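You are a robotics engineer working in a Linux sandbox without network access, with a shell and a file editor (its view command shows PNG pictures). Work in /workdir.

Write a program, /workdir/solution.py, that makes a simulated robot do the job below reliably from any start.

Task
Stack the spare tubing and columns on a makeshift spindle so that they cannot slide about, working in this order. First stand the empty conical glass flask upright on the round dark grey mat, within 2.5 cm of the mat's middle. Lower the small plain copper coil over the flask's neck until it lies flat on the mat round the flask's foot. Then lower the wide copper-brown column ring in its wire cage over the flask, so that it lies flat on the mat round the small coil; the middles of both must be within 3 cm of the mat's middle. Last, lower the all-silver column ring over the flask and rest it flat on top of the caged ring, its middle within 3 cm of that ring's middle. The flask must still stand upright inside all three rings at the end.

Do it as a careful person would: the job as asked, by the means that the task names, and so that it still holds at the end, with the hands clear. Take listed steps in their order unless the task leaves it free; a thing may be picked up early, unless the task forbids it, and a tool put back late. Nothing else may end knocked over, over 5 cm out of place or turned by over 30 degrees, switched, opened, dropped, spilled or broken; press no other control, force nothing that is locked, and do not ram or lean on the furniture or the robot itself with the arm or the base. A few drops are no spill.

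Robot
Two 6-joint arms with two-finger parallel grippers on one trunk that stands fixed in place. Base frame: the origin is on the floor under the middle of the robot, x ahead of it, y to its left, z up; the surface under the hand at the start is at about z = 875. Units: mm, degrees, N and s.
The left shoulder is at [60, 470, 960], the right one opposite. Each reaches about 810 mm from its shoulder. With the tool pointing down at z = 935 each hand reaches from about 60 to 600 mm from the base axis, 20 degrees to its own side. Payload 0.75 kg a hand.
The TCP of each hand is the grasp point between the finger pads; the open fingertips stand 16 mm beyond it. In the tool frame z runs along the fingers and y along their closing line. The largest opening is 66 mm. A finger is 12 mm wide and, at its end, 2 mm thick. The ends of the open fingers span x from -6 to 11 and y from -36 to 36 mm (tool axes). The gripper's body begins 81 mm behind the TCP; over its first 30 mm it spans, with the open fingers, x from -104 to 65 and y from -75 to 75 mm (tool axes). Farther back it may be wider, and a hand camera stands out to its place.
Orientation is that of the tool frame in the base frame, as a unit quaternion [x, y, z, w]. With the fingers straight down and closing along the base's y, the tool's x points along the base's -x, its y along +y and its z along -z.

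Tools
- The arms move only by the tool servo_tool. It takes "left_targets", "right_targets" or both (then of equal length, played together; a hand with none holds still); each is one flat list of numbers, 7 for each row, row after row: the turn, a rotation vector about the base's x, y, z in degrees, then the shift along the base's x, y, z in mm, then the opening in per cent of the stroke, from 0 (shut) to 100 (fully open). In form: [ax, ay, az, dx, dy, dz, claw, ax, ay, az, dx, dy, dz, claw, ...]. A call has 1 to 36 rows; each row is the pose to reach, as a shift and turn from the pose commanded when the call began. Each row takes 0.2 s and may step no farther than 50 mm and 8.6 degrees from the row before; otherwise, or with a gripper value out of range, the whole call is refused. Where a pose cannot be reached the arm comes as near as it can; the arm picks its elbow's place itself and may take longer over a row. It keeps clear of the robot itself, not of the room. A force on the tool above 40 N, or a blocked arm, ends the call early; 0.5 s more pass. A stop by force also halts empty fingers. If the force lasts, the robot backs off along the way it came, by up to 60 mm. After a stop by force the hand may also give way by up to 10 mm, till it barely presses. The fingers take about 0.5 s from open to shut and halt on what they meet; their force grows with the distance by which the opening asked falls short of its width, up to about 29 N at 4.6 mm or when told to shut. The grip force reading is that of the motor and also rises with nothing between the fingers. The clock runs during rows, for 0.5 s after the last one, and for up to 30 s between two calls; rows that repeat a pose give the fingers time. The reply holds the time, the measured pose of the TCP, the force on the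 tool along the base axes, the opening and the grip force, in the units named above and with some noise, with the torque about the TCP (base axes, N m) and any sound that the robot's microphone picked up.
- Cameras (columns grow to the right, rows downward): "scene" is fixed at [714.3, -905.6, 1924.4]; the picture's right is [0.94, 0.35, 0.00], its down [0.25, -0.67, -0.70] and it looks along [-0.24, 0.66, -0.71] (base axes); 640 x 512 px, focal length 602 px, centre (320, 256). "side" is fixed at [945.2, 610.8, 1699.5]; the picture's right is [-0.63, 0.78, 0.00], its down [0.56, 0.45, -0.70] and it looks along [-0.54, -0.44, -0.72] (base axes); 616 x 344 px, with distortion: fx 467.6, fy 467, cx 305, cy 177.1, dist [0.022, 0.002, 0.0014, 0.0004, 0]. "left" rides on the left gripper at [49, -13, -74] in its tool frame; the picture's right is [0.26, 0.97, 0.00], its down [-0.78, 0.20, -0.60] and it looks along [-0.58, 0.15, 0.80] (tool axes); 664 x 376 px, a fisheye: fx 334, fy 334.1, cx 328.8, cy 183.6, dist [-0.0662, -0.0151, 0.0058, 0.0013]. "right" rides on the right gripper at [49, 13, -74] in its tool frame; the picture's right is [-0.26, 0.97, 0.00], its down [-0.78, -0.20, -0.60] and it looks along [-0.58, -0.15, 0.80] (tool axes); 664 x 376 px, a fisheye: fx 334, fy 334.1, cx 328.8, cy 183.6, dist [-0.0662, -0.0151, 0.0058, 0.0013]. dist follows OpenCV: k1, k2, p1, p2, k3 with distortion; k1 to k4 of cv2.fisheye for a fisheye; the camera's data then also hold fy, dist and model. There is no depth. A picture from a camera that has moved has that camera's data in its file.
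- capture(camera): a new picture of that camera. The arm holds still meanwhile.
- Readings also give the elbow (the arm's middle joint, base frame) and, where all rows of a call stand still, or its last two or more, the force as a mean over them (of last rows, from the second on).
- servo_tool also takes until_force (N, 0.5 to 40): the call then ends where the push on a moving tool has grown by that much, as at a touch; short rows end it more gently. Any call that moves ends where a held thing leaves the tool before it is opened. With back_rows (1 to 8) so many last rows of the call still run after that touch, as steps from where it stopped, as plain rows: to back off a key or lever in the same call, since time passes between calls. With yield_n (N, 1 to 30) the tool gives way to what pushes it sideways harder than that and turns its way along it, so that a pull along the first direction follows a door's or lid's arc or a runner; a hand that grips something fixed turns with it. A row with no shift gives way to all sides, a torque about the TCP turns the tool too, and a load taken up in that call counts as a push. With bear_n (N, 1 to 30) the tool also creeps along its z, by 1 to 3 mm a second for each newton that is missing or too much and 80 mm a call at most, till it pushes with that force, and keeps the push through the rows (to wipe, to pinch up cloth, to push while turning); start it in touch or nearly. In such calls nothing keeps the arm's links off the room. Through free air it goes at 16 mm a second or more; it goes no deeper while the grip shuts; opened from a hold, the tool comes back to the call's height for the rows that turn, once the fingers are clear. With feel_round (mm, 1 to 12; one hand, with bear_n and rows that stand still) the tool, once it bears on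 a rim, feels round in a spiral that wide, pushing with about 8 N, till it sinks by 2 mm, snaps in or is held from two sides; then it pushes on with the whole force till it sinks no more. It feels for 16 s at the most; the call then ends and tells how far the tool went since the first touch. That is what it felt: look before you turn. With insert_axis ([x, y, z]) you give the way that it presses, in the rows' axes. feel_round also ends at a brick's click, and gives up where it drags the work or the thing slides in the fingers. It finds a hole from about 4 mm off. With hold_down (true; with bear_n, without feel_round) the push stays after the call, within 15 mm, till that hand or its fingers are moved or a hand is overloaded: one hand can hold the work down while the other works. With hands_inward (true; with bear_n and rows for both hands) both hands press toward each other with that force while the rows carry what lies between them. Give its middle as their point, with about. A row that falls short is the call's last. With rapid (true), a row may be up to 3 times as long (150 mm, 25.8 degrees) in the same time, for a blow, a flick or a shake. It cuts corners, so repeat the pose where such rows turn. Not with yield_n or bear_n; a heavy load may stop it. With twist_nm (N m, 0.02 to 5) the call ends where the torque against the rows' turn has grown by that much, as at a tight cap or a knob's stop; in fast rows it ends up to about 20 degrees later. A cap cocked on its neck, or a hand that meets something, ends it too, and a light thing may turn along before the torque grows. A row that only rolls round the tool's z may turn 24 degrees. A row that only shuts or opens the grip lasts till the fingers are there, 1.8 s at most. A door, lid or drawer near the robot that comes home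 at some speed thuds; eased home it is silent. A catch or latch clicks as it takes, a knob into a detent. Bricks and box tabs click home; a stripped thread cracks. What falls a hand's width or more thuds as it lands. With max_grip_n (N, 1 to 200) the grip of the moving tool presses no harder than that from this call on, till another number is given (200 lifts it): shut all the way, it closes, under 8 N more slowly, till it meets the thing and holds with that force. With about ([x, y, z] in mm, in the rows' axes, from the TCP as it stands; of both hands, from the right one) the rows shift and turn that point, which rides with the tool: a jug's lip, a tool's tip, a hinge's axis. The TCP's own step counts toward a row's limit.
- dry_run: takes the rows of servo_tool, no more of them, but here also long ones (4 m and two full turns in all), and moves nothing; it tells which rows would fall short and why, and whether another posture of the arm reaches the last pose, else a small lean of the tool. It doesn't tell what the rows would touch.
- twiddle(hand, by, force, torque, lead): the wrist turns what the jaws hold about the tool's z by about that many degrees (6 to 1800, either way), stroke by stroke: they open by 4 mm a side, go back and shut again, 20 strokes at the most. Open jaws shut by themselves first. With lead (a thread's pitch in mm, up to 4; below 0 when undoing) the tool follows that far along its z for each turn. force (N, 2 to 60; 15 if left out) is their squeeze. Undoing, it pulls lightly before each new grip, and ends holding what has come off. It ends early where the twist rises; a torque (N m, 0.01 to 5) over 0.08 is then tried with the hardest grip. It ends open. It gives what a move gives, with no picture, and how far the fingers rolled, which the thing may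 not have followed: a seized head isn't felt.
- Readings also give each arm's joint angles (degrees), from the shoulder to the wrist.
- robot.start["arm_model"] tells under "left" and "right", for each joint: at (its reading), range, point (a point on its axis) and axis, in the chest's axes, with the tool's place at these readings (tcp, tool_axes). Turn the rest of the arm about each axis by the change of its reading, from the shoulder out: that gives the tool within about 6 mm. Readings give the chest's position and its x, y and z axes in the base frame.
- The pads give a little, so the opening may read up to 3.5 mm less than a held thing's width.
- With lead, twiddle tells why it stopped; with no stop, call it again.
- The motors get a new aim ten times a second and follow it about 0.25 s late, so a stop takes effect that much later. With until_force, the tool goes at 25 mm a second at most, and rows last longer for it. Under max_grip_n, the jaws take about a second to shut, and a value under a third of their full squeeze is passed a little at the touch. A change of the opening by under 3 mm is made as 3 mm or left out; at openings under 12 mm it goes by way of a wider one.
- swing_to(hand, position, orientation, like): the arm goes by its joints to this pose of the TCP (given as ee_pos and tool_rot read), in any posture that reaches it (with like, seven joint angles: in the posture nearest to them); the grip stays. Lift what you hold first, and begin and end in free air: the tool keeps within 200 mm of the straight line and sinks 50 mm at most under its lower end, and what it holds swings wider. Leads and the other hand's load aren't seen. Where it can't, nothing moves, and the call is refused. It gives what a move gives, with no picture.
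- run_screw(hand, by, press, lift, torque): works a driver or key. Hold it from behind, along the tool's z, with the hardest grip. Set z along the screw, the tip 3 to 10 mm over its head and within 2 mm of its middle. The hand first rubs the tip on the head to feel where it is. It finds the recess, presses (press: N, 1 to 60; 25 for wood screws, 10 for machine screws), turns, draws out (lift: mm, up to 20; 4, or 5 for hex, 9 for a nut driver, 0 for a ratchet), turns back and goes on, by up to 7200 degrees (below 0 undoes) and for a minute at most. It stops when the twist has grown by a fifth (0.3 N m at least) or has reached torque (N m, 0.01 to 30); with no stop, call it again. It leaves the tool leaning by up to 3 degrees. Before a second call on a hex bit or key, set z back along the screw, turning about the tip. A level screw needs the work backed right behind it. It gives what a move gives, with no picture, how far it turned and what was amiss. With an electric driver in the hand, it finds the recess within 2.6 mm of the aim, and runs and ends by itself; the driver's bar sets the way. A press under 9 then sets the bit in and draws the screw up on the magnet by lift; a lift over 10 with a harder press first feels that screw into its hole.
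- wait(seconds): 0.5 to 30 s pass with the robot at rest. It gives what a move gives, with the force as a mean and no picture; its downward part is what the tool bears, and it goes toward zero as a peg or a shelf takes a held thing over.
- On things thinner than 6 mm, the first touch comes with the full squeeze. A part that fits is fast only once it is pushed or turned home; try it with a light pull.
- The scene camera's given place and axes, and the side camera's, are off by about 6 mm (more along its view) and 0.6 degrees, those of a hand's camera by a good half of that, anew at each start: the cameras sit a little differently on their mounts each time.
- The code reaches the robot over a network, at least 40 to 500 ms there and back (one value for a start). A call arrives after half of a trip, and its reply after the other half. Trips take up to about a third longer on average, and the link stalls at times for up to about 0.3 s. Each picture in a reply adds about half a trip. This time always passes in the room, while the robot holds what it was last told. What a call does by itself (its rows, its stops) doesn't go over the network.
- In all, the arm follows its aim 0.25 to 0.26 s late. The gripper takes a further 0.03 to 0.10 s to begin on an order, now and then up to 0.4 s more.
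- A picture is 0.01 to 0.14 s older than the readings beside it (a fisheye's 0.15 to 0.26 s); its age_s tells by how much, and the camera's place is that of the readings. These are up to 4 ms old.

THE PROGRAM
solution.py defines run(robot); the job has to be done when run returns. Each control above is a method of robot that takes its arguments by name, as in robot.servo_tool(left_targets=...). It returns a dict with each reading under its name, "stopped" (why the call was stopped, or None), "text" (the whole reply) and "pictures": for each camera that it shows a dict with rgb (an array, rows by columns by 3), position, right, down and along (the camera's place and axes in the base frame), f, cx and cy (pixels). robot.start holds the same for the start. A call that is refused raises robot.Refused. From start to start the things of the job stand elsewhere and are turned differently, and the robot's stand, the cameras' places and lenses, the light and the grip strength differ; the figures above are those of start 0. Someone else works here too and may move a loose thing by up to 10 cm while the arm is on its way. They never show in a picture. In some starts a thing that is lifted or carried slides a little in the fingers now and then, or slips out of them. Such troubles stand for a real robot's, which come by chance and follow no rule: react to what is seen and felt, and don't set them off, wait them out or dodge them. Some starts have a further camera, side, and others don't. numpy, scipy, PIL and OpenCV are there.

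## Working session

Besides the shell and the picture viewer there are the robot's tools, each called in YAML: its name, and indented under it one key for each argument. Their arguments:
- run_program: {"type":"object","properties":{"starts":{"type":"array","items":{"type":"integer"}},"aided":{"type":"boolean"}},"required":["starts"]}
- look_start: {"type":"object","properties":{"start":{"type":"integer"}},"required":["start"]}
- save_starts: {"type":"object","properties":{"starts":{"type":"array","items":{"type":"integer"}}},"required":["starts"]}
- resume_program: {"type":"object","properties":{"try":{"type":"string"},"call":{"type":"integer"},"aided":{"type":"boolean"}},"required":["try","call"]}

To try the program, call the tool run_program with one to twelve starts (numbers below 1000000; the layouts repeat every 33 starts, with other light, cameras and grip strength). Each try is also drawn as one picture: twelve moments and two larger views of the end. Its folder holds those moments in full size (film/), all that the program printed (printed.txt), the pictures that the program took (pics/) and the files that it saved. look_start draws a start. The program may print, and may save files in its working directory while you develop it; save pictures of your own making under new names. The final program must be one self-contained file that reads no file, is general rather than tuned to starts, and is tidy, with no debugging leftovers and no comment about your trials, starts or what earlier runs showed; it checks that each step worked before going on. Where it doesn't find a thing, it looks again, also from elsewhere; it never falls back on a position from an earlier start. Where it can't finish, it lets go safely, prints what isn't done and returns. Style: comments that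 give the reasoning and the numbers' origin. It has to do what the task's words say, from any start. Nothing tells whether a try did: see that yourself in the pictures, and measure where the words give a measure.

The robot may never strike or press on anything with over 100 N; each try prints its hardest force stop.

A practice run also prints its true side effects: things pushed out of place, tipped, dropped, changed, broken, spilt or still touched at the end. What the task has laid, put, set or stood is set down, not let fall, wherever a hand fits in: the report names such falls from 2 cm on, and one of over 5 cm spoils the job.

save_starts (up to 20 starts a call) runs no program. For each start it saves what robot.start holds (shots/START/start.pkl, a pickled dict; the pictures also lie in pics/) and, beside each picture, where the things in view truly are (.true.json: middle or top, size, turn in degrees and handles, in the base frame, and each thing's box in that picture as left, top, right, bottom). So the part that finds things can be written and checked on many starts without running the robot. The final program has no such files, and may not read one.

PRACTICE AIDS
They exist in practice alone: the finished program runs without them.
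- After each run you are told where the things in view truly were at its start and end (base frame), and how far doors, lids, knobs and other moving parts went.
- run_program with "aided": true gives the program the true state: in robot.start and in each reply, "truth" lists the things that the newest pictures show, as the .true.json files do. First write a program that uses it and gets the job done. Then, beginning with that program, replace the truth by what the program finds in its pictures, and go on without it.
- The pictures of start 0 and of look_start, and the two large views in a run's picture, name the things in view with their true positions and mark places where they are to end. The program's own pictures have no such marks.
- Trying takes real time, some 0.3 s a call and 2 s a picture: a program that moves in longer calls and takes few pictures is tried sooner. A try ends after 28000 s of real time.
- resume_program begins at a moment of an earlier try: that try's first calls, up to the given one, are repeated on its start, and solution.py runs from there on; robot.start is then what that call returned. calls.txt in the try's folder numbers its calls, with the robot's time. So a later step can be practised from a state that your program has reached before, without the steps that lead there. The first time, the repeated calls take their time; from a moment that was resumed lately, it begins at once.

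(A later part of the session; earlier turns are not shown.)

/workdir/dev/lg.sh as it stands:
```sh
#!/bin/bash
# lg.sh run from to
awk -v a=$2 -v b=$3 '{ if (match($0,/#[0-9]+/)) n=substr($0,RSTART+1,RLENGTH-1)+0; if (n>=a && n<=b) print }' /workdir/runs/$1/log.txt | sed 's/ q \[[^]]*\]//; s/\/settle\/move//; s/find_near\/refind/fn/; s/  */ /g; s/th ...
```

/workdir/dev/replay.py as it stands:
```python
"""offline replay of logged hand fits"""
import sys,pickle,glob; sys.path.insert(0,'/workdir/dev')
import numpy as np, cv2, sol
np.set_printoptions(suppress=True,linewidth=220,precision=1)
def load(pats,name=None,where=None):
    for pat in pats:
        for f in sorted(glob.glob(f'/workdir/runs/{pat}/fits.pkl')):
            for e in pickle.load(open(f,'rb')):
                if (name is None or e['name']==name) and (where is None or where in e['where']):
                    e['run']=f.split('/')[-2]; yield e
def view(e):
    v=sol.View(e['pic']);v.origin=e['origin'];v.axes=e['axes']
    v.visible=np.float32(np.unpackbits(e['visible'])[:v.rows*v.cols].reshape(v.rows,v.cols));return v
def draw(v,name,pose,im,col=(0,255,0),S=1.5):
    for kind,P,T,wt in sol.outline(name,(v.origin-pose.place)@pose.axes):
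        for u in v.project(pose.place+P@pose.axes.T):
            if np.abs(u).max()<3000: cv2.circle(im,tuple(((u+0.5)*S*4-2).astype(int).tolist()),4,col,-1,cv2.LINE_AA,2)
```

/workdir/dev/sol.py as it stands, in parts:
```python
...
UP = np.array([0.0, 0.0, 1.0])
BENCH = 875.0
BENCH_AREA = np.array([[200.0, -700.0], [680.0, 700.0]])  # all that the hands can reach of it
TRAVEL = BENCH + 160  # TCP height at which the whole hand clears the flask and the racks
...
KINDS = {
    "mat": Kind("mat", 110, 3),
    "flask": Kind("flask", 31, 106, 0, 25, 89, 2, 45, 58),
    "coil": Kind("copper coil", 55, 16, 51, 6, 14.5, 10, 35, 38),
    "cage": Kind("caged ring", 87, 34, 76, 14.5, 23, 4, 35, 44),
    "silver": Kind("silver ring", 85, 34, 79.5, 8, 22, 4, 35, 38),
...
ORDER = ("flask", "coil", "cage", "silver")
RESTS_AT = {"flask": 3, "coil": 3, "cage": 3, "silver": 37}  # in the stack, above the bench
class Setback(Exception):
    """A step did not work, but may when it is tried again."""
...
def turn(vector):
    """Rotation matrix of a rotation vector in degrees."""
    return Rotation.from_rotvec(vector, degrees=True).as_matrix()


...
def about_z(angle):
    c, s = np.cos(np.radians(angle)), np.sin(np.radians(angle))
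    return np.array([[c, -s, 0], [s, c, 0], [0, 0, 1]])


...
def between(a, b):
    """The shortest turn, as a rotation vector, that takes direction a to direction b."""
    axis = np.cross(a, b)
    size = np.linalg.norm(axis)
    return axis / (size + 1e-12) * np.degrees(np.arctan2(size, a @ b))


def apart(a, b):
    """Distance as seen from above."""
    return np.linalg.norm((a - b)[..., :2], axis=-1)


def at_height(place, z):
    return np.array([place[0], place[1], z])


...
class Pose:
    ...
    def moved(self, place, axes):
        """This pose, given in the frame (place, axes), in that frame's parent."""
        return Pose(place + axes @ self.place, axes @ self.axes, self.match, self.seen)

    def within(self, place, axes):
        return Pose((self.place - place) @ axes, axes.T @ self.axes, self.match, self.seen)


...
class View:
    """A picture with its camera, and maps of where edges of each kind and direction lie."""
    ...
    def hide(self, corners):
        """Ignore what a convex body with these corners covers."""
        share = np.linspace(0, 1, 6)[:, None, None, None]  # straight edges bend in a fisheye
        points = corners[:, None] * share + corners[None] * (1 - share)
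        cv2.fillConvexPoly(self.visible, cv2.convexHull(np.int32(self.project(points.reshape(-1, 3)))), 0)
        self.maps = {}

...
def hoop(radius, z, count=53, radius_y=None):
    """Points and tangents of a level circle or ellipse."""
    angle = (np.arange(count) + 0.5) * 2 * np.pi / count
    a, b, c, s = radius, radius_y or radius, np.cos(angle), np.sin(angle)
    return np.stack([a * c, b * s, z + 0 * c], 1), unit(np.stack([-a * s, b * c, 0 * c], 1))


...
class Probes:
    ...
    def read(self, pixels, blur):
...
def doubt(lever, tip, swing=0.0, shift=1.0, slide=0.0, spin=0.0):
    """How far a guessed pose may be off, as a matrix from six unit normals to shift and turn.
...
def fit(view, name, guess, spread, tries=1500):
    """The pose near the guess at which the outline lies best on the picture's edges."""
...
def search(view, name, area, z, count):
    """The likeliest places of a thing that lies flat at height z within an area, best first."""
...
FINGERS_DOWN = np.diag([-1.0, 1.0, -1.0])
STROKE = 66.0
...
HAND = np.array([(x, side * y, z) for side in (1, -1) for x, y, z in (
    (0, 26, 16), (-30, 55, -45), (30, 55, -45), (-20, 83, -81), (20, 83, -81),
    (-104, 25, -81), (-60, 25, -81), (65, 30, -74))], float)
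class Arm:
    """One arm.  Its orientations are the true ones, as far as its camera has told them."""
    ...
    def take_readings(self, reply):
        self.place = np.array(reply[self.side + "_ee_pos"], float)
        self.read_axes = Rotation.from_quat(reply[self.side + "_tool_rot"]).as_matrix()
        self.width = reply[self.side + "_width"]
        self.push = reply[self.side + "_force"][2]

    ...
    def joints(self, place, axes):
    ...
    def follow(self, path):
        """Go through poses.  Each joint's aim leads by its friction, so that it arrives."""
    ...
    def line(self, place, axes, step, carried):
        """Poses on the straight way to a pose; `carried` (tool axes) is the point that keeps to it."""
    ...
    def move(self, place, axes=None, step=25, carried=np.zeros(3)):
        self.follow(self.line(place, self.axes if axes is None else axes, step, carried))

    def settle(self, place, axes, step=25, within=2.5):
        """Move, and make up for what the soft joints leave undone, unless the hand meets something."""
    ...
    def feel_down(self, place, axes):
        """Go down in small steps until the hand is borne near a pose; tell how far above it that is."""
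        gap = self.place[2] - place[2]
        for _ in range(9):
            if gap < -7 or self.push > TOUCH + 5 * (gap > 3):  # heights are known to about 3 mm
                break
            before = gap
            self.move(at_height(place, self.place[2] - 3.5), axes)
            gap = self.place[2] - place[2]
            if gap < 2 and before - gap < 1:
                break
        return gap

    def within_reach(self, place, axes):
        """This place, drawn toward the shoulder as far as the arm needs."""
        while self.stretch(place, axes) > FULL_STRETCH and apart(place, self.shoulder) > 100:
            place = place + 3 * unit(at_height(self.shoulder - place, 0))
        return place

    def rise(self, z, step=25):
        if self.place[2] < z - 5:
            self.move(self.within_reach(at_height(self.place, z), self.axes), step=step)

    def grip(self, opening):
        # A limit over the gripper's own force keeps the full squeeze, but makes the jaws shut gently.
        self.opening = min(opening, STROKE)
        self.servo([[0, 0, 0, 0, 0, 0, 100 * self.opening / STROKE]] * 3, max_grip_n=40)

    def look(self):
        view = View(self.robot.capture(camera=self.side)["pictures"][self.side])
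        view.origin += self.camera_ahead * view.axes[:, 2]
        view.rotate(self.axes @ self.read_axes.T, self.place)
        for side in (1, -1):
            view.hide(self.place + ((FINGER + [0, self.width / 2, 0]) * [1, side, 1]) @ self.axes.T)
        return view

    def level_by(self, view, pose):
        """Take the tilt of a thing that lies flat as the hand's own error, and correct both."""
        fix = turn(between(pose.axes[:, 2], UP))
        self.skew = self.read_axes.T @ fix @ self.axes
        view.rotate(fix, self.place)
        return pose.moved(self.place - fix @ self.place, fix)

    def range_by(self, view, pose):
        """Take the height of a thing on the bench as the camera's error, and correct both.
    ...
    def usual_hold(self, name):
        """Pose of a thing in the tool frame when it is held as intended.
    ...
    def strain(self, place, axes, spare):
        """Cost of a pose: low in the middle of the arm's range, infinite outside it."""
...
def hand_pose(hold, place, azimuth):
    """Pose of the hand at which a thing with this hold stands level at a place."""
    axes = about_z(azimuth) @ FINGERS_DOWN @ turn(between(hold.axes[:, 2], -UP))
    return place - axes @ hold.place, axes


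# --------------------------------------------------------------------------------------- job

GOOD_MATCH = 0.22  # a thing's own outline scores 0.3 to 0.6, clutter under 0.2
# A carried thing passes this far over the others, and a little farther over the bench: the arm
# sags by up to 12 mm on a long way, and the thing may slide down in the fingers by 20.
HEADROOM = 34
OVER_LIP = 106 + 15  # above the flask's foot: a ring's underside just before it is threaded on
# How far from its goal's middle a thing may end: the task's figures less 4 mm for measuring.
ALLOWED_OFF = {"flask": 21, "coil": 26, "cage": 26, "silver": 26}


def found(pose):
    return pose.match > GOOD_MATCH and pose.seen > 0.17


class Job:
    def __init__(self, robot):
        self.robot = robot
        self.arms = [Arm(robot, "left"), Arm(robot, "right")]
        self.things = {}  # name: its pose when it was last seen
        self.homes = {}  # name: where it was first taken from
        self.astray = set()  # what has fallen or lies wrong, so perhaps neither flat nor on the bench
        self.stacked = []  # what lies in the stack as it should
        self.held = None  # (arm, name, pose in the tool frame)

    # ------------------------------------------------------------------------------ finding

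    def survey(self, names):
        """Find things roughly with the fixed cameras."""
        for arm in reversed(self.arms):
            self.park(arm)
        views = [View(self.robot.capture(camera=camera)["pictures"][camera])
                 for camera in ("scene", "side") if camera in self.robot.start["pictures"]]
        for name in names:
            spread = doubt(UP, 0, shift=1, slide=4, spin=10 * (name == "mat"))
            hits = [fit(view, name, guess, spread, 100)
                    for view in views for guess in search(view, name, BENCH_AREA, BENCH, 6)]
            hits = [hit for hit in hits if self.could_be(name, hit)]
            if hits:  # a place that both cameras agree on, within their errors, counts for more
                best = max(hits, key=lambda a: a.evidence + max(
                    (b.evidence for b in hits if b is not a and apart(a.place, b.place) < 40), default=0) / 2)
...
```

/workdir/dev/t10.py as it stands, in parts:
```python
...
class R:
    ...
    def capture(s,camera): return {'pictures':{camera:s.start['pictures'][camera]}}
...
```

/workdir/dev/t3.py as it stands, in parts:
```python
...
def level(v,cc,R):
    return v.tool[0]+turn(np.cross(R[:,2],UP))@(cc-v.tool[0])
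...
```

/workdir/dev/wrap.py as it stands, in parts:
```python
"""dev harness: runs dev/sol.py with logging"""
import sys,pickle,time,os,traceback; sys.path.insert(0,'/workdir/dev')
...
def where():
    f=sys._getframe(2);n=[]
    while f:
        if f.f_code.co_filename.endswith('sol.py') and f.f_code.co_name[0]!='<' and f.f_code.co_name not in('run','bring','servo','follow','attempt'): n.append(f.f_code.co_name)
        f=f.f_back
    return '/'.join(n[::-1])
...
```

```bash
cd /workdir; for d in runs/00[6-9]_* runs/010_*; do [ -f $d/log.txt ] && grep -B2 "^!!.*left the tool" $d/log.txt | grep "^#" | sed "s/ q \[[^]]*\]//; s/  */ /g; s/stopped in row/row/; s/: the held.*measured one//; s/F \[[^]]*\]//" | sed "s|^|$(basename $d) |" | cut -c1-200; done; echo; head -c 1500 runs/010_start8/calls.txt; echo; dev/lg.sh 010_start9 28 42 200
```

```text
009_start1 #37 77s pick/grip l n3 [308.7 219.7 904.5]  w 5.6 32.8 flask:337,-107,878,t0 coil:347,189,875,t0 
009_start1 #38 80s pick/move l n4 [306.6 218.6 923.6]  w 0.0 25.9 row 4 (left hand) flask:337,-107,878,t0 coil:344,190,875,t0 
009_start6 #36 69s stack/lift/rise/move l n6 [ 312.4 237. 1038.6]  w 0.0 25.7 row 6 (left hand) flask:402,-14,878,t0 coil:172,211,-22,t89 ['heard: thud']
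010_start1 #64 116s stack/travel/rise/move l n3 [378.3 459.8 941.7]  w 0.0 25.5 row 3 (left hand) flask:388,1,878,t0 cage:448,447,875,t0 
010_start1 #104 182s stack/travel/rise/move r n3 [ 331.1 -330.1 936.7]  w 9.4 32.9 flask:389,-1,878,t0 silver:400,-280,915,t1 
010_start1 #105 185s stack/travel r n19 [ 337.2 -233.3 1008.7]  w 0.0 25.5 row 8 (right hand) flask:389,-1,878,t0 silver:375,-194,875,t0 
010_start12 #95 153s stack/travel/rise/move r n2 [ 370.9 -338.3 938.4]  w 11.2 25.7 flask:429,-8,878,t0 silver:433,-324,907,t3 
010_start12 #96 156s stack/travel r n20 [ 373.6 -288.2 938.9]  w 0.0 20.2 row 5 (right hand) flask:429,-8,878,t0 silver:429,-287,875,t0 
010_start6 #68 106s stack/travel/rise/move l n2 [341.3 401.2 941. ]  w 14.4 31.5 flask:404,-14,878,t0 cage:414,388,915,t1 
010_start6 #69 109s stack/travel l n26 [337.8 340.2 939.2]  w 0.0 25.7 row 6 (left hand) flask:404,-14,878,t0 cage:409,343,875,t0 
010_start8 #41 72s stack/travel l n9 [ 400.6 -9.3 1040.5]  w 0.0 25.7 row 9 (left hand) flask:411,-56,878,t0 coil:409,-45,878,t0 

1 3.2 s servo_tool
2 6.3 s servo_tool
3 6.4 s capture
4 6.5 s capture
5 29.4 s servo_tool
6 29.5 s capture
7 30.8 s servo_tool
8 30.9 s capture
9 32.8 s servo_tool
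10 32.8 s capture
11 34.6 s servo_tool
12 35.8 s servo_tool
13 35.9 s capture
14 37.3 s servo_tool
15 41.3 s servo_tool
16 41.3 s capture
17 43.3 s servo_tool
18 44.3 s servo_tool
19 45.3 s servo_tool
20 46.3 s servo_tool
21 47.2 s servo_tool
22 48.6 s servo_tool
23 50.4 s servo_tool
24 51.8 s servo_tool
25 52.8 s servo_tool
26 52.9 s capture
27 55.6 s servo_tool
28 55.7 s capture
29 57.8 s servo_tool
30 58.8 s servo_tool
31 58.9 s capture
32 60.8 s servo_tool
33 60.9 s capture
34 62.1 s servo_tool
35 63.1 s servo_tool
36 64.1 s servo_tool
37 65.5 s servo_tool
38 66.6 s servo_tool
39 66.7 s capture
40 68.4 s servo_tool
41 71.6 s servo_tool
42 73.2 s wait
43 79.0 s servo_tool
44 83.5 s servo_tool
45 83.5 s capture
46 85.6 s servo_tool
47 85.7 s capture
48 87.7 s servo_tool
49 87.8 s capture
50 89.3 s servo_tool
51 90.3 s servo_tool
52 91.2 s servo_tool
53 92.6 s servo_tool
54 93.9 s servo_tool
55 94.0 s capture
56 96.3 s servo_tool
57 97.9 s servo_tool
58 98.0 s capture
59 100.5 s servo_tool
60 100.5 s capture
61 102.4 s servo_tool
62 104.2 s servo_tool
63 104.2 s capture
64 106.8 s servo_tool
65 107.8 s servo_tool
66 108.8 s servo_tool
67 109.7 s servo_tool
68 110.7 s servo_tool
69 111.7 s servo_tool
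70 112.6 s servo_tool
71 114.1 s servo_tool
72 115.7 s servo_tool
73 117.7 s servo_tool
74 119.5 s servo_tool
75 119
 fit#28 pick/sight/fn coil [358.7 158.8 874.4] d[ 1.2 -29.2 -0.6] tilt [-2.1 2.1] m 0.50 s 0.45 true-off [-10.3 -14.2 -0.6] t0
#29 61s pick l n6 [330.6 207.7 940.2] F [-0.5 -1.7 6. ] w 37.7 0.0 flask:351,-79,878,t0 coil:369,173,875,t0 
 fit#30 pick/sight/fn coil [364.2 164.9 873.3] d[-1. -0.2 -0.3] tilt [ 0.6 -1.3] m 0.50 s 0.66 true-off [-4.8 -8.1 -1.7] t0
#31 63s pick l n5 [331. 207.5 896.1] F [ 1.8 -2.2 5.1] w 37.7 0.1 flask:351,-79,878,t0 coil:369,173,875,t0 
#32 64s pick l n2 [331.2 204.1 894.2] F [-4.3 10.4 0.6] w 37.7 0.1 flask:351,-79,878,t0 coil:369,173,875,t0 
 fit#33 pick/sight/fn coil [362.6 164.8 872.9] d[-0. 0.5 -0.4] tilt [-0. -0.3] m 0.50 s 0.65 true-off [-6.4 -8.2 -2.1] t0
#34 66s pick/feel_down/move l n2 [330. 205.5 890.7] F [ 1.2 -2.7 6. ] w 37.7 0.1 flask:351,-79,878,t0 coil:369,173,875,t0 
#35 67s pick/feel_down/move l n2 [331.1 204.7 887.4] F [-1. -2.3 5.8] w 37.7 0.1 flask:351,-79,878,t0 coil:369,173,875,t0 
#36 68s pick/feel_down/move l n2 [331.1 204.6 886.3] F [-2.9 -5. 12.3] w 38.2 1.3 flask:351,-79,878,t0 coil:369,173,875,t0 
#37 69s pick/grip l n3 [330.9 207.6 886.1] F [ 0.1 3. -0.7] w 25.3 0.1 stopped in row 1 (left hand): the force on the tool passed its limit at 40 N (the readings are from after the stop);  flask:351,-
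!! pick/grip the left arm was stopped: stopped in row 1 (left hand): the force on the tool passed its limit at 40 N (the readings are from after the stop); 
#38 71s recover r n0 [ 321.5 -472.6 1103.7] F [-0.8 1.1 -0.6] w 66.0 0.0 flask:351,-79,878,t0 coil:365,173,875,t0 
#39 72s stack/travel/rise/move l n3 [330.4 207.8 923.7] F [ 2. -0.1 -11.4] w 8.8 33.1 flask:351,-79,878,t0 coil:364,173,912,t0 
#40 76s stack/travel l n15 [ 334.7 -30.3 1029.1] F [-5.8 14.7 -4.3] w 8.8 33.1 flask:351,-79,878,t0 coil:323,-69,1010,t4 
 fit#41 stack/check_hold coil [ 314.7 -79.3 1016.8] d[-5.4 -0.4 0.9] tilt [-0.3 2. ] m 0.44 s 0.52 true-off [ -8.3 -10.3 2.8] t4
 fit#41 stack/fn flask [345.8 -90.3 880.7] d[ 3.9 -0.8 -0.7] tilt [ 0.7 -0.7] m 0.58 s 0.46 true-off [ -5.2 -11.3 2.7] t0
#42 78s stack/carry l n3 [ 364.9 -36.2 1015.3] F [-7.8 15.6 -4. ] w 8.8 32.6 flask:351,-79,878,t0 coil:353,-75,996,t3 
```

```bash
cd /workdir; cat > dev/st1.py <<'EOF'
import sys; sys.path.insert(0,'/workdir/dev')
import replay, numpy as np, collections, sol
R=collections.defaultdict(list)
for e in replay.load(sys.argv[1:]):
    n=e['name'];t=e['truth'].get(n)
    if not t or 'check_hold' in e['where']: continue
    p,a,m,s=e['res'];off=p-np.array(t['centre'])+[0,0,t['size'][2]/2]
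    good=np.hypot(*off[:2])<25
    w=e['where'].split('/')[0]
    R[(n,w,good)].append((m,s,off[2],np.linalg.norm(sol.between(a[:,2],sol.UP)),p[2]-e['guess'][0][2]))
for k in sorted(R):
    A=np.array(R[k]);print(k,len(A),'m',np.percentile(A[:,0],[0,10,50,100]).round(2).tolist(),'s',np.percentile(A[:,1],[0,10,50]).round(2).tolist(),'dz',np.percentile(A[:,4],[0,50,100]).round().tolist(),'tilt',np.percentile(A[:,3],[50,100]).round(1).tolist())
EOF
python dev/st1.py '009*' '010*'
```

```text
('cage', 'inspect', np.True_) 15 m [0.23, 0.28, 0.36, 0.44] s [0.76, 0.79, 0.86] dz [1.0, 2.0, 3.0] tilt [0.6, 1.0]
('cage', 'pick', np.True_) 41 m [0.36, 0.39, 0.42, 0.47] s [0.47, 0.55, 0.65] dz [-2.0, -0.0, 6.0] tilt [0.3, 3.1]
('cage', 'stack', np.True_) 8 m [0.37, 0.4, 0.44, 0.51] s [0.28, 0.28, 0.33] dz [-0.0, 0.0, 4.0] tilt [1.2, 1.4]
('coil', 'inspect', np.True_) 23 m [0.38, 0.4, 0.44, 0.47] s [1.0, 1.0, 1.0] dz [1.0, 3.0, 4.0] tilt [1.4, 3.1]
('coil', 'pick', np.True_) 48 m [0.44, 0.46, 0.48, 0.53] s [0.45, 0.65, 0.67] dz [-2.0, -0.0, 10.0] tilt [1.0, 3.4]
('coil', 'stack', np.True_) 8 m [0.37, 0.39, 0.42, 0.5] s [0.24, 0.24, 0.28] dz [-2.0, -1.0, -0.0] tilt [0.3, 0.5]
('flask', 'inspect', np.True_) 34 m [0.36, 0.37, 0.39, 0.47] s [1.0, 1.0, 1.0] dz [-8.0, -3.0, 3.0] tilt [1.4, 3.9]
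('flask', 'pick', np.False_) 10 m [0.03, 0.05, 0.17, 0.59] s [0.59, 0.59, 0.85] dz [-26.0, 5.0, 33.0] tilt [3.4, 7.0]
('flask', 'pick', np.True_) 35 m [0.4, 0.41, 0.44, 0.5] s [0.54, 1.0, 1.0] dz [-10.0, 0.0, 9.0] tilt [0.3, 4.9]
('flask', 'stack', np.False_) 3 m [0.17, 0.18, 0.21, 0.39] s [0.16, 0.17, 0.19] dz [-32.0, -7.0, 4.0] tilt [3.7, 9.7]
('flask', 'stack', np.True_) 48 m [0.0, 0.15, 0.49, 0.59] s [0.0, 0.14, 0.38] dz [-14.0, 0.0, 6.0] tilt [1.3, 7.4]
('mat', 'inspect', np.False_) 2 m [0.2, 0.2, 0.21, 0.22] s [0.82, 0.82, 0.83] dz [-9.0, -9.0, -9.0] tilt [3.2, 4.8]
('mat', 'inspect', np.True_) 32 m [0.23, 0.28, 0.45, 0.53] s [0.66, 0.73, 0.77] dz [-8.0, 2.0, 7.0] tilt [1.5, 3.9]
('mat', 'stack', np.False_) 3 m [0.07, 0.08, 0.11, 0.12] s [0.54, 0.54, 0.54] dz [-2.0, -0.0, 4.0] tilt [1.4, 4.9]
('mat', 'stack', np.True_) 12 m [0.37, 0.45, 0.52, 0.56] s [0.45, 0.45, 0.47] dz [-2.0, 0.0, 7.0] tilt [1.1, 2.1]
('silver', 'inspect', np.True_) 7 m [0.18, 0.2, 0.24, 0.33] s [0.75, 0.79, 0.83] dz [2.0, 5.0, 8.0] tilt [0.9, 3.6]
('silver', 'pick', np.True_) 41 m [0.34, 0.37, 0.42, 0.48] s [0.53, 0.53, 0.59] dz [-9.0, -0.0, 18.0] tilt [1.4, 6.0]
```

View /workdir/runs/010_start2/ov/006.jpg

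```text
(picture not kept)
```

View /workdir/runs/010_start9/ov/106.jpg

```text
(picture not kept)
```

```bash
cd /workdir; cat > dev/t14.py <<'EOF'
import sys; sys.path.insert(0,'/workdir/dev')
import replay, numpy as np, collections, sol
from sol import *
G=collections.defaultdict(dict)
for e in replay.load(['009*','010*'],where='inspect'): G[(e['run'],e['id'])][e['name']]=e
for k,g in G.items():
    if 'cage' not in g: continue
    e=g['mat'];v=replay.view(e)
    for n in('cage','silver'):
        if n in g:
            p=g[n]['res'][0]
            v.hide(p+np.vstack([hoop(KINDS[n].radius+2,z,16)[0] for z in(0,KINDS[n].height)]))
    r=fit(v,'mat',Pose(*e['guess']),e['spread'])
    T=e['truth'];c=lambda n:np.array(T[n]['centre'])
    fl=g['flask']['res'][0]
    err=lambda p,n:((p-fl)-(c(n)-c('flask')))[:2]
    print(k,'old',err(e['res'][0],'mat'),'%.2f'%e['res'][2],'new',err(r.place,'mat'),'%.2f %.2f'%(r.match,r.seen),' '.join(f"{n} {err(g[n]['res'][0],n)} {g[n]['res'][2]:.2f} t{Pose(*g[n]['res']).tilt:.0f}" for n in('coil','cage','silver') if n in g))
EOF
python dev/t14.py
```

```text
('009_start3', 80) old [ 1.7 -6.3] 0.30 new [ 1.7 -0.8] 0.40 0.78 coil [ 2.5 -0.1] 0.42 t2 cage [2.6 0.3] 0.44 t1
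('009_start3', 107) old [ 5.2 10. ] 0.23 new [-11.1  23.3] 0.09 0.43 coil [4.4 8.2] 0.47 t3 cage [4.6 8.7] 0.29 t1 silver [3.6 7.1] 0.24 t1
('009_start5', 132) old [-0.7 -2.2] 0.38 new [-0.4 -2.5] 0.42 0.70 coil [-2.  -1.8] 0.45 t2 cage [-1.4 -1.9] 0.42 t1
('009_start7', 80) old [3.8 2. ] 0.32 new [5.2 0.4] 0.40 0.71 coil [ 3.9 -0.3] 0.38 t1 cage [ 3.4 -0.5] 0.33 t1
('009_start7', 111) old [ 7.6 -1.2] 0.28 new [ 5.6 -4.5] 0.51 0.30 coil [ 5.2 -4.4] 0.40 t1 cage [ 5.6 -4.8] 0.23 t0 silver [ 4.7 -3.8] 0.33 t1
('010_start1', 93) old [3.4 0.4] 0.29 new [6.2 1.8] 0.33 0.78 coil [5.3 1.3] 0.44 t1 cage [5.8 1.6] 0.40 t0
('010_start1', 133) old [ 2.7 -4.4] 0.30 new [-6.6 -4.3] 0.24 0.38 coil [ 1.7 -7.8] 0.46 t2 cage [ 0.9 -7.7] 0.29 t0 silver [ 1.2 -9. ] 0.23 t1
('010_start12', 83) old [0.8 2. ] 0.28 new [4.  2.9] 0.34 0.74 coil [4.  2.6] 0.47 t0 cage [4.2 2.8] 0.42 t1
('010_start12', 126) old [11.8 27.9] 0.22 new [ 0.3 13. ] 0.33 0.29 coil [ 5.3 13. ] 0.45 t2 cage [ 6.1 13.4] 0.27 t1 silver [ 5.6 12.8] 0.31 t3
('010_start6', 98) old [2.8 0.7] 0.40 new [3.2 2.6] 0.48 0.66 coil [2.9 3. ] 0.44 t1 cage [3.1 2.7] 0.44 t1
('010_start6', 124) old [0.8 2.4] 0.23 new [-5.3  3.6] 0.28 0.30 coil [1.9 3.4] 0.46 t2 cage [2.  4.2] 0.32 t1 silver [2.  1.9] 0.22 t4
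('010_start8', 102) old [-3.7 -8.6] 0.29 new [-0.4 -2.9] 0.49 0.47 coil [ 1.1 -2.4] 0.45 t1 cage [ 1.  -3.2] 0.44 t1
('010_start8', 128) old [ 3.1 17.5] 0.23 new [-18.2  37.1] 0.12 0.40 coil [4.9 2.5] 0.45 t3 cage [5.5 1.9] 0.36 t1 silver [ 1.6 -3.9] 0.18 t3
('010_start9', 78) old [-3.   2.4] 0.30 new [-2.9  2.6] 0.43 0.54 coil [-3.1  4.2] 0.43 t2 cage [-3.3  4.8] 0.43 t0
('010_start9', 106) old [ 16.2 -23.6] 0.20 new [ -2.1 -12.6] 0.46 0.39 coil [ -1.8 -13. ] 0.45 t1 cage [ -2.5 -13.5] 0.30 t0 silver [ -2.7 -12.4] 0.29 t0
```

```bash
cd /workdir; cp dev/sol.py dev/sol_010.py; python - <<'EOF'
s=open('dev/sol.py').read()
head=s[:s.index('# --------------------------------------------------------------------------------------- job')]
job='''# --------------------------------------------------------------------------------------- job

# A thing's own outline matches with 0.3 to 0.6 where it lies free, and with 0.2 or so deep in the
# stack.  Clutter stays under 0.2 at a given place, but a wide search turns up some with 0.3.
FAIR_MATCH, GOOD_MATCH, SURE_MATCH = 0.15, 0.22, 0.32
# A carried thing passes this far over the others, and a little farther over the bench: the arm
# sags by up to 12 mm on a long way, and the thing may slide down in the fingers by 20.
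HEADROOM = 34
OVER_LIP = 106 + 15  # above the flask's foot: a ring's underside just before it is threaded on
# What each thing is centred on and how far off it may end: the task's figures less 3 mm for measuring.
CENTRED_ON = {"flask": ("mat", 22), "coil": ("mat", 27), "cage": ("mat", 27), "silver": ("cage", 27)}


def found(pose, match=GOOD_MATCH):
    return pose.match > match and pose.seen > 0.17


def lying_at(place, z=BENCH):
    return Pose(at_height(place, z), np.eye(3))


class Job:
    def __init__(self, robot):
        self.robot = robot
        self.arms = [Arm(robot, "left"), Arm(robot, "right")]
        self.things = {}  # name: its pose when it was last seen
        self.lost = set(KINDS)  # what has to be looked for
        self.in_vain = []  # (name, place) where a hand's camera looked and did not find it
        self.astray = set()  # what has fallen or lies wrong, so perhaps neither flat nor on the bench
        self.pile = []  # what has been put in the stack, from the bottom
        self.sound = 0  # how many of those have been seen to lie right
        self.held = None  # (arm, name, pose in the tool frame)
        self.fumbles = 0  # setbacks since the held thing was picked up

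    def free_arms(self):
        return [arm for arm in self.arms if self.held is None or arm is not self.held[0]]

    # ------------------------------------------------------------------------------ finding

    def survey(self):
        """Find what is lost, roughly, with the fixed cameras."""
        for arm in reversed(self.free_arms()):
            self.park(arm)
        views = [View(self.robot.capture(camera=camera)["pictures"][camera])
                 for camera in ("scene", "side") if camera in self.robot.start["pictures"]]
        for name in [name for name in KINDS if name in self.lost]:
            spread = doubt(UP, 0, shift=1, slide=4, spin=10 * (name == "mat"))
            hits = [fit(view, name, guess, spread, 100)
                    for view in views for guess in search(view, name, BENCH_AREA, BENCH, 6)]
            hits = [hit for hit in hits if self.could_be(name, hit)
                    and all(apart(hit.place, place) > 25 for n, place in self.in_vain if n == name)]
            if hits:  # a place that both cameras agree on, within their errors, counts for more
                best = max(hits, key=lambda a: a.evidence + max(
                    (b.evidence for b in hits if b is not a and apart(a.place, b.place) < 40), default=0) / 2)
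                if best.evidence > 0.17:
                    self.things[name] = Pose(at_height(best.place, BENCH), best.axes, best.match, best.seen)
                    self.lost.remove(name)

    def sweep(self):
        """Look for what is still lost with the hands' cameras, from several places over the bench."""
        for arm in self.arms:
            for y in (490, 290, 90):
                if self.lost:
                    spot = lying_at([400, arm.sign * y])
                    view = self.look_down(arm, spot.place, 150)
                    for name in [name for name in KINDS if name in self.lost]:
                        pose = self.find_near(view, name, spot, 170)
                        if found(pose, SURE_MATCH) and self.could_be(name, pose):
                            self.things[name] = arm.level_by(view, pose)
                            self.lost.remove(name)
            self.park(arm)

    def could_be(self, name, pose):
        """A find has to lie on the bench, and not be the other of the two big rings, which look alike."""
        other = {"silver": "cage", "cage": "silver"}.get(name)
        if other and other not in self.lost and apart(pose.place, self.things[other].place) < 25:
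            return False
        return (abs(pose.place[2] - BENCH) < 20
                and np.all(BENCH_AREA[0] < pose.place[:2]) and np.all(pose.place[:2] < BENCH_AREA[1]))

    def miss(self, name):
        """A thing is not where it was thought to be, so what lies loose may have been mixed up."""
        self.in_vain.append((name, self.things[name].place))
        self.lost |= {name} | {n for n in ORDER if n not in self.pile and self.held is None}
        return Setback(f"the {KINDS[name].label} is not under the hand")

    def refind(self, view, name, guess, tip=3.0, slide=6.0, shift=4.0):
        """Fit a thing that should lie flat near a guess; `tip` is the doubt in the camera's aim."""
        spread = doubt(guess.place - view.origin, tip, shift=shift, slide=slide, spin=12 * (name == "mat"))
        return fit(view, name, guess, spread)

    def find_near(self, view, name, guess, within=130):
        """The same, where the thing may have been pushed aside since."""
        pose = self.refind(view, name, guess, slide=10)
        if not found(pose, SURE_MATCH):
            area = guess.place[:2] + np.array([[-within], [within]])
            others = [self.refind(view, name, hit) for hit in search(view, name, area, guess.place[2], 3)]
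            pose = max([pose] + [p for p in others if found(p, SURE_MATCH) and self.could_be(name, p)],
                       key=lambda p: p.match * min(p.seen, 0.4))
        return pose

    def look_down(self, arm, place, lift):
        """A view from straight above a place, between the open fingers, `lift` over the flask's neck."""
        hold = arm.usual_hold("flask")
        target, axes = hand_pose(hold, place + lift * UP, self.plan(arm, "flask", hold, place, 0)[1])
        arm.rise(TRAVEL)
        arm.opening = STROKE
        arm.move(arm.within_reach(target, axes), axes)
        return arm.look()

    def sight(self, arm, name):
        """Measure a thing that lies below the hand."""
        view = arm.look()
        pose = self.find_near(view, name, self.things[name])
        if name in self.astray:
            leaning = fit(view, name, pose, doubt(UP, 7, shift=8, slide=4), 4000)
            pose = leaning if leaning.match > pose.match + 0.04 else pose
        if not found(pose):
            raise self.miss(name)
        self.things[name] = pose if name in self.astray else arm.range_by(view, arm.level_by(view, pose))
        return self.things[name]

    def check_hold(self, view, spread=None):
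        """Measure how the held thing sits in the fingers now, and blank it out of the view."""
        arm, name, hold = self.held
        kind = KINDS[name]
        if arm.width < kind.width / 2:
            raise Setback(f"the {kind.label} is not in the fingers")
        guess = hold.moved(arm.place, arm.axes)
        lever = guess.place - arm.place
        pose = fit(view, name, guess, doubt(lever, 0.5, swing=1, shift=0.5) if spread is None else spread)
        if pose.match < 0.85 * hold.match:  # it may have slid; a near miss must not be taken for that
            slid = fit(view, name, guess, doubt(lever, 6, swing=6, shift=6), 4000)
            pose = slid if found(slid) and slid.match > pose.match + 0.05 else pose
        pose.match = max(pose.match, 0.9 * hold.match)
        self.held = (arm, name, pose.within(arm.place, arm.axes))
        if kind.wall:
            wall = np.array([hoop(kind.wall + r, z, 24)[0] for r in (-7, 10) for z in (0, kind.height + 1)])
            for i in range(24):
                view.hide(pose.place + wall[:, [i - 1, i]].reshape(-1, 3) @ pose.axes.T)

    def first_fault(self, arm, view):
        """Measure the whole stack; (how many things lie right from the bottom, what ails the next)."""
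        flask = self.find_near(view, "flask", self.things["flask"])
        if not found(flask) or flask.tilt > 9:  # the hand's own tilt is known better than that
            return 0, "is not seen standing upright"
        poses = {"flask": arm.level_by(view, flask)}
        for name in self.pile[1:]:
            guess = Pose(poses["flask"].place + (RESTS_AT[name] - 3) * UP, np.eye(3))
            poses[name] = self.refind(view, name, guess, tip=1, slide=8, shift=2)
        for name, pose in poses.items():  # a big ring's edge is easily taken for the mat's
            if KINDS[name].radius > 80:
                view.hide(pose.place + np.vstack([hoop(KINDS[name].radius + 2, z, 16)[0] for z in (0, 34)]))
        mat = self.find_near(view, "mat", self.things["mat"])
        if found(mat, SURE_MATCH):
            poses["mat"] = mat
        elif "cage" not in poses:  # later the rings hide it, and their weight keeps them on it
            return 0, "is not seen to be on the mat"
        self.things.update((name, pose) for name, pose in poses.items() if found(pose, FAIR_MATCH))
        for count, name in enumerate(self.pile):
            pose, (base, allowed) = poses[name], CENTRED_ON[name]
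            if not found(pose, FAIR_MATCH) or pose.tilt > 8:
                return count, "is not seen lying flat round the flask"
            if base in poses and apart(pose.place, poses[base].place) > allowed:
                return count, f"is {apart(pose.place, poses[base].place):.0f} mm off the {KINDS[base].label}'s middle"
            if name == "cage" and apart(pose.place, poses["coil"].place) > 20:  # it has 15 mm of play
                return count, "rests on the coil"
        return len(self.pile), None

    def inspect(self, arm):
        """Check that the stack is as the task asks; a fault has to show in two views."""
        for lift in (110, 150):
            count, fault = self.first_fault(arm, self.look_down(arm, self.things["flask"].place, lift))
            if fault is None:
                break
        self.sound = count
        self.astray.update(self.pile[count:])
        if fault:
            raise Setback(f"the {KINDS[self.pile[count]].label} {fault}")

    # ----------------------------------------------------------------------------- planning

    def plan(self, arm, name, hold, place, lift=60, spare=0):
        """(cost, azimuth) of the best way to hold a thing at a place and up to `lift` above it."""
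        roll = arm.joints(arm.place, arm.axes)[5]
        others = [(pose.place, KINDS[other]) for other, pose in self.things.items() if other not in (name, "mat")]
        options = []
        for azimuth in range(0, 360, 5):
            low, axes = hand_pose(hold, place, azimuth)
            cost = arm.strain(low, axes, spare) + arm.strain(low + lift * UP, axes, spare)
            cost += abs(arm.joints(low, axes)[5] - roll) / 200
            points = low + HAND @ axes.T
            for middle, kind in others:
                if apart(middle, place) > 30:
                    beside = kind.radius + 30 - apart(points, middle)
                    above = middle[2] + kind.height + 20 - points[:, 2]
                    cost += (max(np.minimum(beside, above).max(), 0) / 10) ** 2
                elif kind.radius < KINDS[name].wall:  # a finger has to fit in between it and the ring
                    cost += (max(kind.radius + 20 - apart(low, middle), 0) / 4) ** 2
            # Racks and the press stand behind the things, so the hand keeps to the robot's side.
            cost += (max(points[:, 0].max() - place[0] - 30, 0) / 30) ** 2
            options.append((cost, azimuth))
        return min(options)

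    def azimuth(self, arm, name, hold, place, lift=60):
        cost, azimuth = self.plan(arm, name, hold, place, lift)
        if not np.isfinite(cost):
            raise Setback(f"the {arm.side} hand does not reach that far with the {KINDS[name].label}")
        return azimuth

    def cost(self, arm, name, place, lift=60):
        """As seen from afar, when 15 mm of reach are kept in hand for the error of the place."""
        return self.plan(arm, name, arm.usual_hold(name), place, lift, 15)[0]

    def goal(self, name):
        """Roughly where a thing belongs, and how far above that it has to get first."""
        if name == "flask":
            return at_height(self.things["mat"].place, BENCH + 3), HEADROOM
        return at_height(self.things["flask"].place, BENCH + RESTS_AT[name]), OVER_LIP + 3 - RESTS_AT[name]

    def free_place(self, name, arms):
        """A free spot beside the mat, not far from the thing, that these arms reach."""
        mat, start, radius = self.things["mat"].place, self.things[name].place, KINDS[name].radius
        # The bench is known to be there, and clear of clutter, as far as the things themselves reach.
        near = min(pose.place[0] - KINDS[n].radius for n, pose in self.things.items())
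        far = mat[0] + KINDS["mat"].radius
        options = []
        for distance in np.array([100, 120, 140]) + radius:
            for angle in range(0, 360, 10):
                place = at_height(mat + distance * about_z(angle)[:, 0], BENCH)
                if near < place[0] - radius and place[0] + radius < far and all(
                        apart(pose.place, place) > KINDS[n].radius + radius + 20
                        for n, pose in self.things.items() if n not in (name, "mat")):
                    cost = sum(self.cost(arm, name, place) for arm in arms) + apart(place, start) / 100
                    options.append((cost, *place))
        if not options or not np.isfinite(min(options)[0]):
            raise Setback(f"there is no free spot within reach for the {KINDS[name].label}")
        return np.array(min(options)[1:])

    def clear_height(self, place, axes):
        """The least height of the TCP at which the hand and what it holds clear all else here."""
        _, name, hold = self.held
        points, underside = HAND @ axes.T, axes @ hold.place
        heights = [BENCH + HEADROOM + 6 - underside[2]]
        for other, pose in self.things.items():
            # A place that the other hand or a fixed camera has measured may be off by 25 mm.
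            top, radius = pose.place[2] + KINDS[other].height, KINDS[other].radius + 40
            if other != name:
                heights.extend(top + 15 - points[apart(place + points, pose.place) < radius, 2])
                if apart(place + underside, pose.place) < radius + KINDS[name].radius:
                    heights.append(top + HEADROOM - underside[2])
        return max(heights)

    # ------------------------------------------------------------------------------- moving

    def park(self, arm):
        """Fold an arm in front of its shoulder, out of the other's way and the cameras' view."""
        place = arm.shoulder + [260, 0, 140]
        if np.linalg.norm(arm.place - place) > 60:
            arm.rise(TRAVEL)
            arm.move(place, about_z(-60 * arm.sign) @ FINGERS_DOWN, step=35)

    def pick(self, arm, name):
        kind, hold = KINDS[name], arm.usual_hold(name)

        def grip_pose(azimuth):
            pose = self.things[name]
            target, axes = hand_pose(hold, pose.place, azimuth)
            return pose.place + turn(between(UP, pose.axes[:, 2])) @ (target - pose.place), axes

        for other in self.arms:
            if other is not arm:
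                self.park(other)
        # Look from high up, from just above it and with the fingers round it: it may have been moved.
        for _ in range(5):
            arm.rise(TRAVEL)
            place = self.things[name].place
            nested = any(apart(place, self.things[n].place) < kind.wall for n in self.pile if n != name)
            arm.opening = kind.width + 18 if nested else kind.opening
            azimuth = self.azimuth(arm, name, hold, place)
            for height, allowed in ((None, 40), (45, 12), (0, 8)):
                aimed, (target, axes) = self.things[name].place, grip_pose(azimuth)
                if height is None:
                    arm.move(arm.within_reach(at_height(target, TRAVEL), axes), axes, step=35)
                else:
                    arm.settle(target + height * UP, axes, *((25, 5) if height else (12, 3)))
                if apart(self.sight(arm, name).place, aimed) > allowed:
                    break
            else:
                break
        else:
            raise Setback(f"the {kind.label} is not where it was seen a moment before")
        target, axes = grip_pose(azimuth)
        if name == "coil":  # it is so low that the fingertips go right down, and only just off the bench again
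            arm.feel_down(target - 4.5 * UP, axes)
            arm.move(at_height(target, arm.place[2] + 1.5), axes)
        elif np.linalg.norm(target - arm.place) > 3:
            arm.settle(target, axes)
        pose = self.things[name]
        hold = pose.within(arm.place, arm.axes)
        arm.grip(0)
        if not kind.width / 2 < arm.width < kind.width + 12:
            raise Setback(f"the fingers shut to {arm.width:.0f} mm, which is not the {kind.label}")
        self.held, self.fumbles = (arm, name, hold), 0
        if name in self.pile:
            self.pile.remove(name)
        arm.move(arm.place + 15 * UP, step=8)
        # The pads turn a ring a little as they shut, until its wall lies flat between them.
        self.check_hold(arm.look(), doubt(pose.place - target, 2, swing=6, shift=3))

    def travel(self, place, azimuth):
        """Take the held thing to above a place, all the way no higher than it has to: it may slip."""
        arm, _, hold = self.held
        target, axes = hand_pose(hold, place, azimuth)
        way = [(arm.place, arm.axes)] + arm.line(at_height(target, arm.place[2]), axes, 22, hold.place)
        heights = np.array([self.clear_height(*pose) for pose in way])
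        heights = np.minimum(np.maximum.accumulate(heights), np.maximum.accumulate(heights[::-1])[::-1])
        path, z = [], arm.place[2]
        for (point, axes), here, ahead in zip(way, heights, [*heights[1:], heights[-1]]):
            z = max(here, z - 25) if path else z
            path.append((at_height(point, z), axes))
            while z < max(here, ahead - 10) - 1:  # straight up before what is in the way
                z = min(z + 25, max(here, ahead))
                path.append((at_height(point, z), axes))
        arm.follow([(arm.within_reach(point, axes), axes) for point, axes in path[1:]])

    def carry(self, place, azimuth, step):
        """Take the held thing straight to a place near by, level."""
        arm, _, hold = self.held
        arm.settle(*hand_pose(hold, place, azimuth), step, 4)

    def set_down(self, place, azimuth):
        """Lower the held thing until it is borne."""
        arm, name, hold = self.held
        self.carry(place + 9 * UP, azimuth, 10)
        gap = arm.feel_down(*hand_pose(hold, place, azimuth))
        if gap > 8:
            raise Setback(f"the {KINDS[name].label} meets something {gap:.0f} mm above its place")

    def let_go(self, z):
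        """Open the fingers round what now rests at this height, and draw them out."""
        arm, name, hold = self.held
        self.things[name], self.held = lying_at(hold.moved(arm.place, arm.axes).place, z), None
        self.astray.discard(name)
        arm.grip(arm.width + (20 if name == "flask" else 10))
        arm.move(arm.place + 45 * UP, step=12)
        arm.rise(TRAVEL + 20)

    def put_on_bench(self, place):
        arm, name, hold = self.held
        azimuth = self.azimuth(arm, name, hold, place)
        self.travel(place, azimuth)
        self.check_hold(arm.look())
        self.set_down(place, azimuth)
        self.let_go(BENCH)

    def put_aside(self):
        if self.held is not None:
            arm, name, hold = self.held
            self.things[name] = hold.moved(arm.place, arm.axes)
            self.put_on_bench(self.free_place(name, [arm]))

    def fetch(self, name):
        """Pick a thing up with a hand that can stack it; the other hand passes it on if need be."""
        take = [self.cost(arm, name, self.things[name].place) for arm in self.arms]
        put = [self.cost(arm, name, *self.goal(name)) for arm in self.arms]
        giver = taker = self.arms[int(np.argmin(np.add(take, put)))]
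        if not np.isfinite(np.add(take, put).min()):
            # Beyond the reach of both, the nearer hand has a try: the cost keeps some reach in hand.
            giver, taker = (min(zip(costs, [apart(arm.shoulder, place) for arm in self.arms], self.arms))[2]
                            for costs, place in ((take, self.things[name].place), (put, self.goal(name)[0])))
        if giver is not taker:
            spot = self.free_place(name, self.arms)
            self.pick(giver, name)
            self.put_on_bench(spot)
        self.pick(taker, name)

    def aim(self, name, view):
        """Exactly where the held thing belongs, as this view shows it."""
        arm, _, hold = self.held
        if name == "flask":
            return self.things["mat"].place + 3 * UP
        flask = self.things["flask"].place
        if name == "coil":  # it has 17 mm of play round the foot; half of that goes to the finger inside
            return flask - 8 * np.sign(hold.place[1]) * arm.axes[:, 1] * [1, 1, 0]
        below = ORDER[ORDER.index(name) - 1]
        ring = self.refind(view, below, Pose(flask, np.eye(3)), tip=0.7, slide=7, shift=1.5)
        if not found(ring):
            raise Setback(f"the {KINDS[below].label} is not seen round the flask")
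        self.things[below] = ring
        return at_height(ring.place, flask[2] + RESTS_AT[name] - 3)

    def stack(self):
        """Put the held thing in its place in the stack."""
        arm, name, _ = self.held
        anchor = "mat" if name == "flask" else "flask"
        for _ in range(4):
            aimed, lift = self.goal(name)
            azimuth = self.azimuth(arm, name, self.held[2], aimed, lift)
            # A ring stops short by half its radius, or the finger inside it would hide the flask.
            self.travel(aimed + 0.5 * KINDS[name].wall * about_z(azimuth)[:, 0], azimuth)
            view = arm.look()
            self.check_hold(view)
            pose = self.find_near(view, anchor, self.things[anchor])
            if not found(pose):
                raise self.miss(anchor)
            self.things[anchor] = arm.level_by(view, pose)
            if apart(self.things[anchor].place, aimed) < 30:
                break
        else:
            raise Setback(f"the {KINDS[anchor].label} is not where it was seen a moment before")
        place = self.aim(name, view)
        if name != "flask":
            flask = self.things["flask"]
            self.carry(at_height(place, flask.place[2] + OVER_LIP), azimuth, 25)
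            # Look once more with the ring round the neck, where there is still much room.
            self.carry(at_height(place, flask.place[2] + 58), azimuth, 15)
            view = arm.look()
            self.check_hold(view)
            pose = self.refind(view, "flask", flask, tip=1, slide=3, shift=2)
            if found(pose):
                place = place + pose.place - flask.place
                self.things["flask"] = pose
        self.set_down(place, azimuth)
        self.pile.append(name)
        self.let_go(place[2])
        self.inspect(arm)

    # ------------------------------------------------------------------------- the whole job

    def work(self):
        """Go on from the present state until the stack stands."""
        while self.sound < len(ORDER):
            name = ORDER[self.sound]
            if self.lost:
                self.survey()
            if self.lost or self.fumbles > 1 or (self.held is not None and self.held[1] != name):
                self.put_aside()
            if self.lost:
                self.sweep()
            for needed in self.lost & {"mat", "flask", name}:
                raise Setback(f"the {KINDS[needed].label} is nowhere to be seen")
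            if self.pile[self.sound + 1:]:  # what lies over a misplaced thing has to come off first
                self.fetch(self.pile[-1])
                continue
            if self.held is None:
                self.fetch(name)
            self.stack()

    def take_stock(self):
        """After a setback: let what has fallen come to rest, and draw an empty hand clear."""
        reply = self.robot.wait(seconds=1)
        for arm in self.arms:
            arm.take_readings(reply)
        if self.held is not None:
            arm, name, hold = self.held
            self.fumbles += 1
            if arm.width < KINDS[name].width / 2:
                self.things[name], self.held = lying_at(hold.moved(arm.place, arm.axes).place), None
                self.astray.add(name)
        for arm in self.free_arms():
            if arm.place[2] < TRAVEL - 20:
                arm.grip(arm.width + 10)
                arm.rise(TRAVEL, step=15)

    def lower_here(self):
        """The last resort for a held thing: straight down until it is borne."""
        if self.held is not None:
            arm, _, hold = self.held
            arm.feel_down(arm.place - (hold.moved(arm.place, arm.axes).place[2] - BENCH) * UP, arm.axes)
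            self.let_go(BENCH)

    def withdraw(self):
        for arm in self.free_arms():
            self.park(arm)


def run(robot):
    job, setbacks = Job(robot), []

    def attempt(*steps):
        try:
            for step in steps:
                step()
            return True
        except (Setback, robot.Refused) as why:
            print("Setback:", why)
            setbacks.append(str(why))
            return False

    done = attempt(job.work)
    # The same setback over and over will not go away, and each new try is a risk to what stands.
    while not done and len(setbacks) < 16 and setbacks.count(setbacks[-1]) < 4:
        done = attempt(job.take_stock, job.work)
    if not done and not attempt(job.take_stock, job.put_aside):
        attempt(job.take_stock, job.lower_here)
    attempt(job.withdraw)
    if done:
        print("The stack stands.")
    else:
        print("Not done, or not seen to be right:", ", ".join(KINDS[name].label for name in ORDER[job.sound:]))
'''
head=head.replace('''        for _ in range(9):
            if gap < -7''','''        for _ in range(int(max(gap, 0) / 2) + 6):
            if gap < -7''')
open('dev/sol.py','w').write(head+job)
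EOF
python -c "
import sys; sys.path.insert(0,'dev'); import sol"; awk 'length>120' dev/sol.py; sed -i "s/'bring','servo'/'work','servo'/" dev/wrap.py; cat dev/plan1.py
```

```text
import sys; sys.path.insert(0,'/workdir/dev')
from base import truth,start
from sol import *
from wrap import NM
class R: pass
for s in range(33):
    r=R();r.start=start(s);T=truth(s);j=Job(r)
    j.things={k:Pose(at_height(T[v]['centre'],BENCH),np.eye(3)) for k,v in NM.items()}
    for a in j.arms: a.place=a.shoulder+[260,0,140];a.read_axes=about_z(-60*a.sign)@FINGERS_DOWN
    mat=j.things['mat'].place;line=f"{s:2d} {mat[:2]}"
    for n in ORDER:
        p=j.things[n].place
        f=np.array([j.cost(a,n,p) for a in j.arms]);put=np.array([j.cost(a,n,*j.goal(n)) for a in j.arms]);i=int(np.argmin(f+put))
        if np.isfinite((f+put)[i]):
            a=j.arms[i];line+=f" | {a.side[0]} {f[i]:.1f}@{j.plan(a,n,a.usual_hold(n),p)[1]} {put[i]:.1f}@{j.plan(a,n,a.usual_hold(n),*j.goal(n))[1]}"
        else:
            i=int(np.argmin(f));a=j.arms[i]
            try: sp=j.relay_place(n,a,j.arms[1-i]);b=j.arms[1-i];line+=f" | {n} RELAY {(sp-mat)[:2].round()} {j.cost(a,n,sp):.1f} {j.cost(b,n,sp):.1f} {put[1-i]:.1f}"
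            except Setback: line+=' | FAIL'
        j.things[n]=Pose(mat+RESTS_AT[n]*UP,np.eye(3))
    print(line)
```

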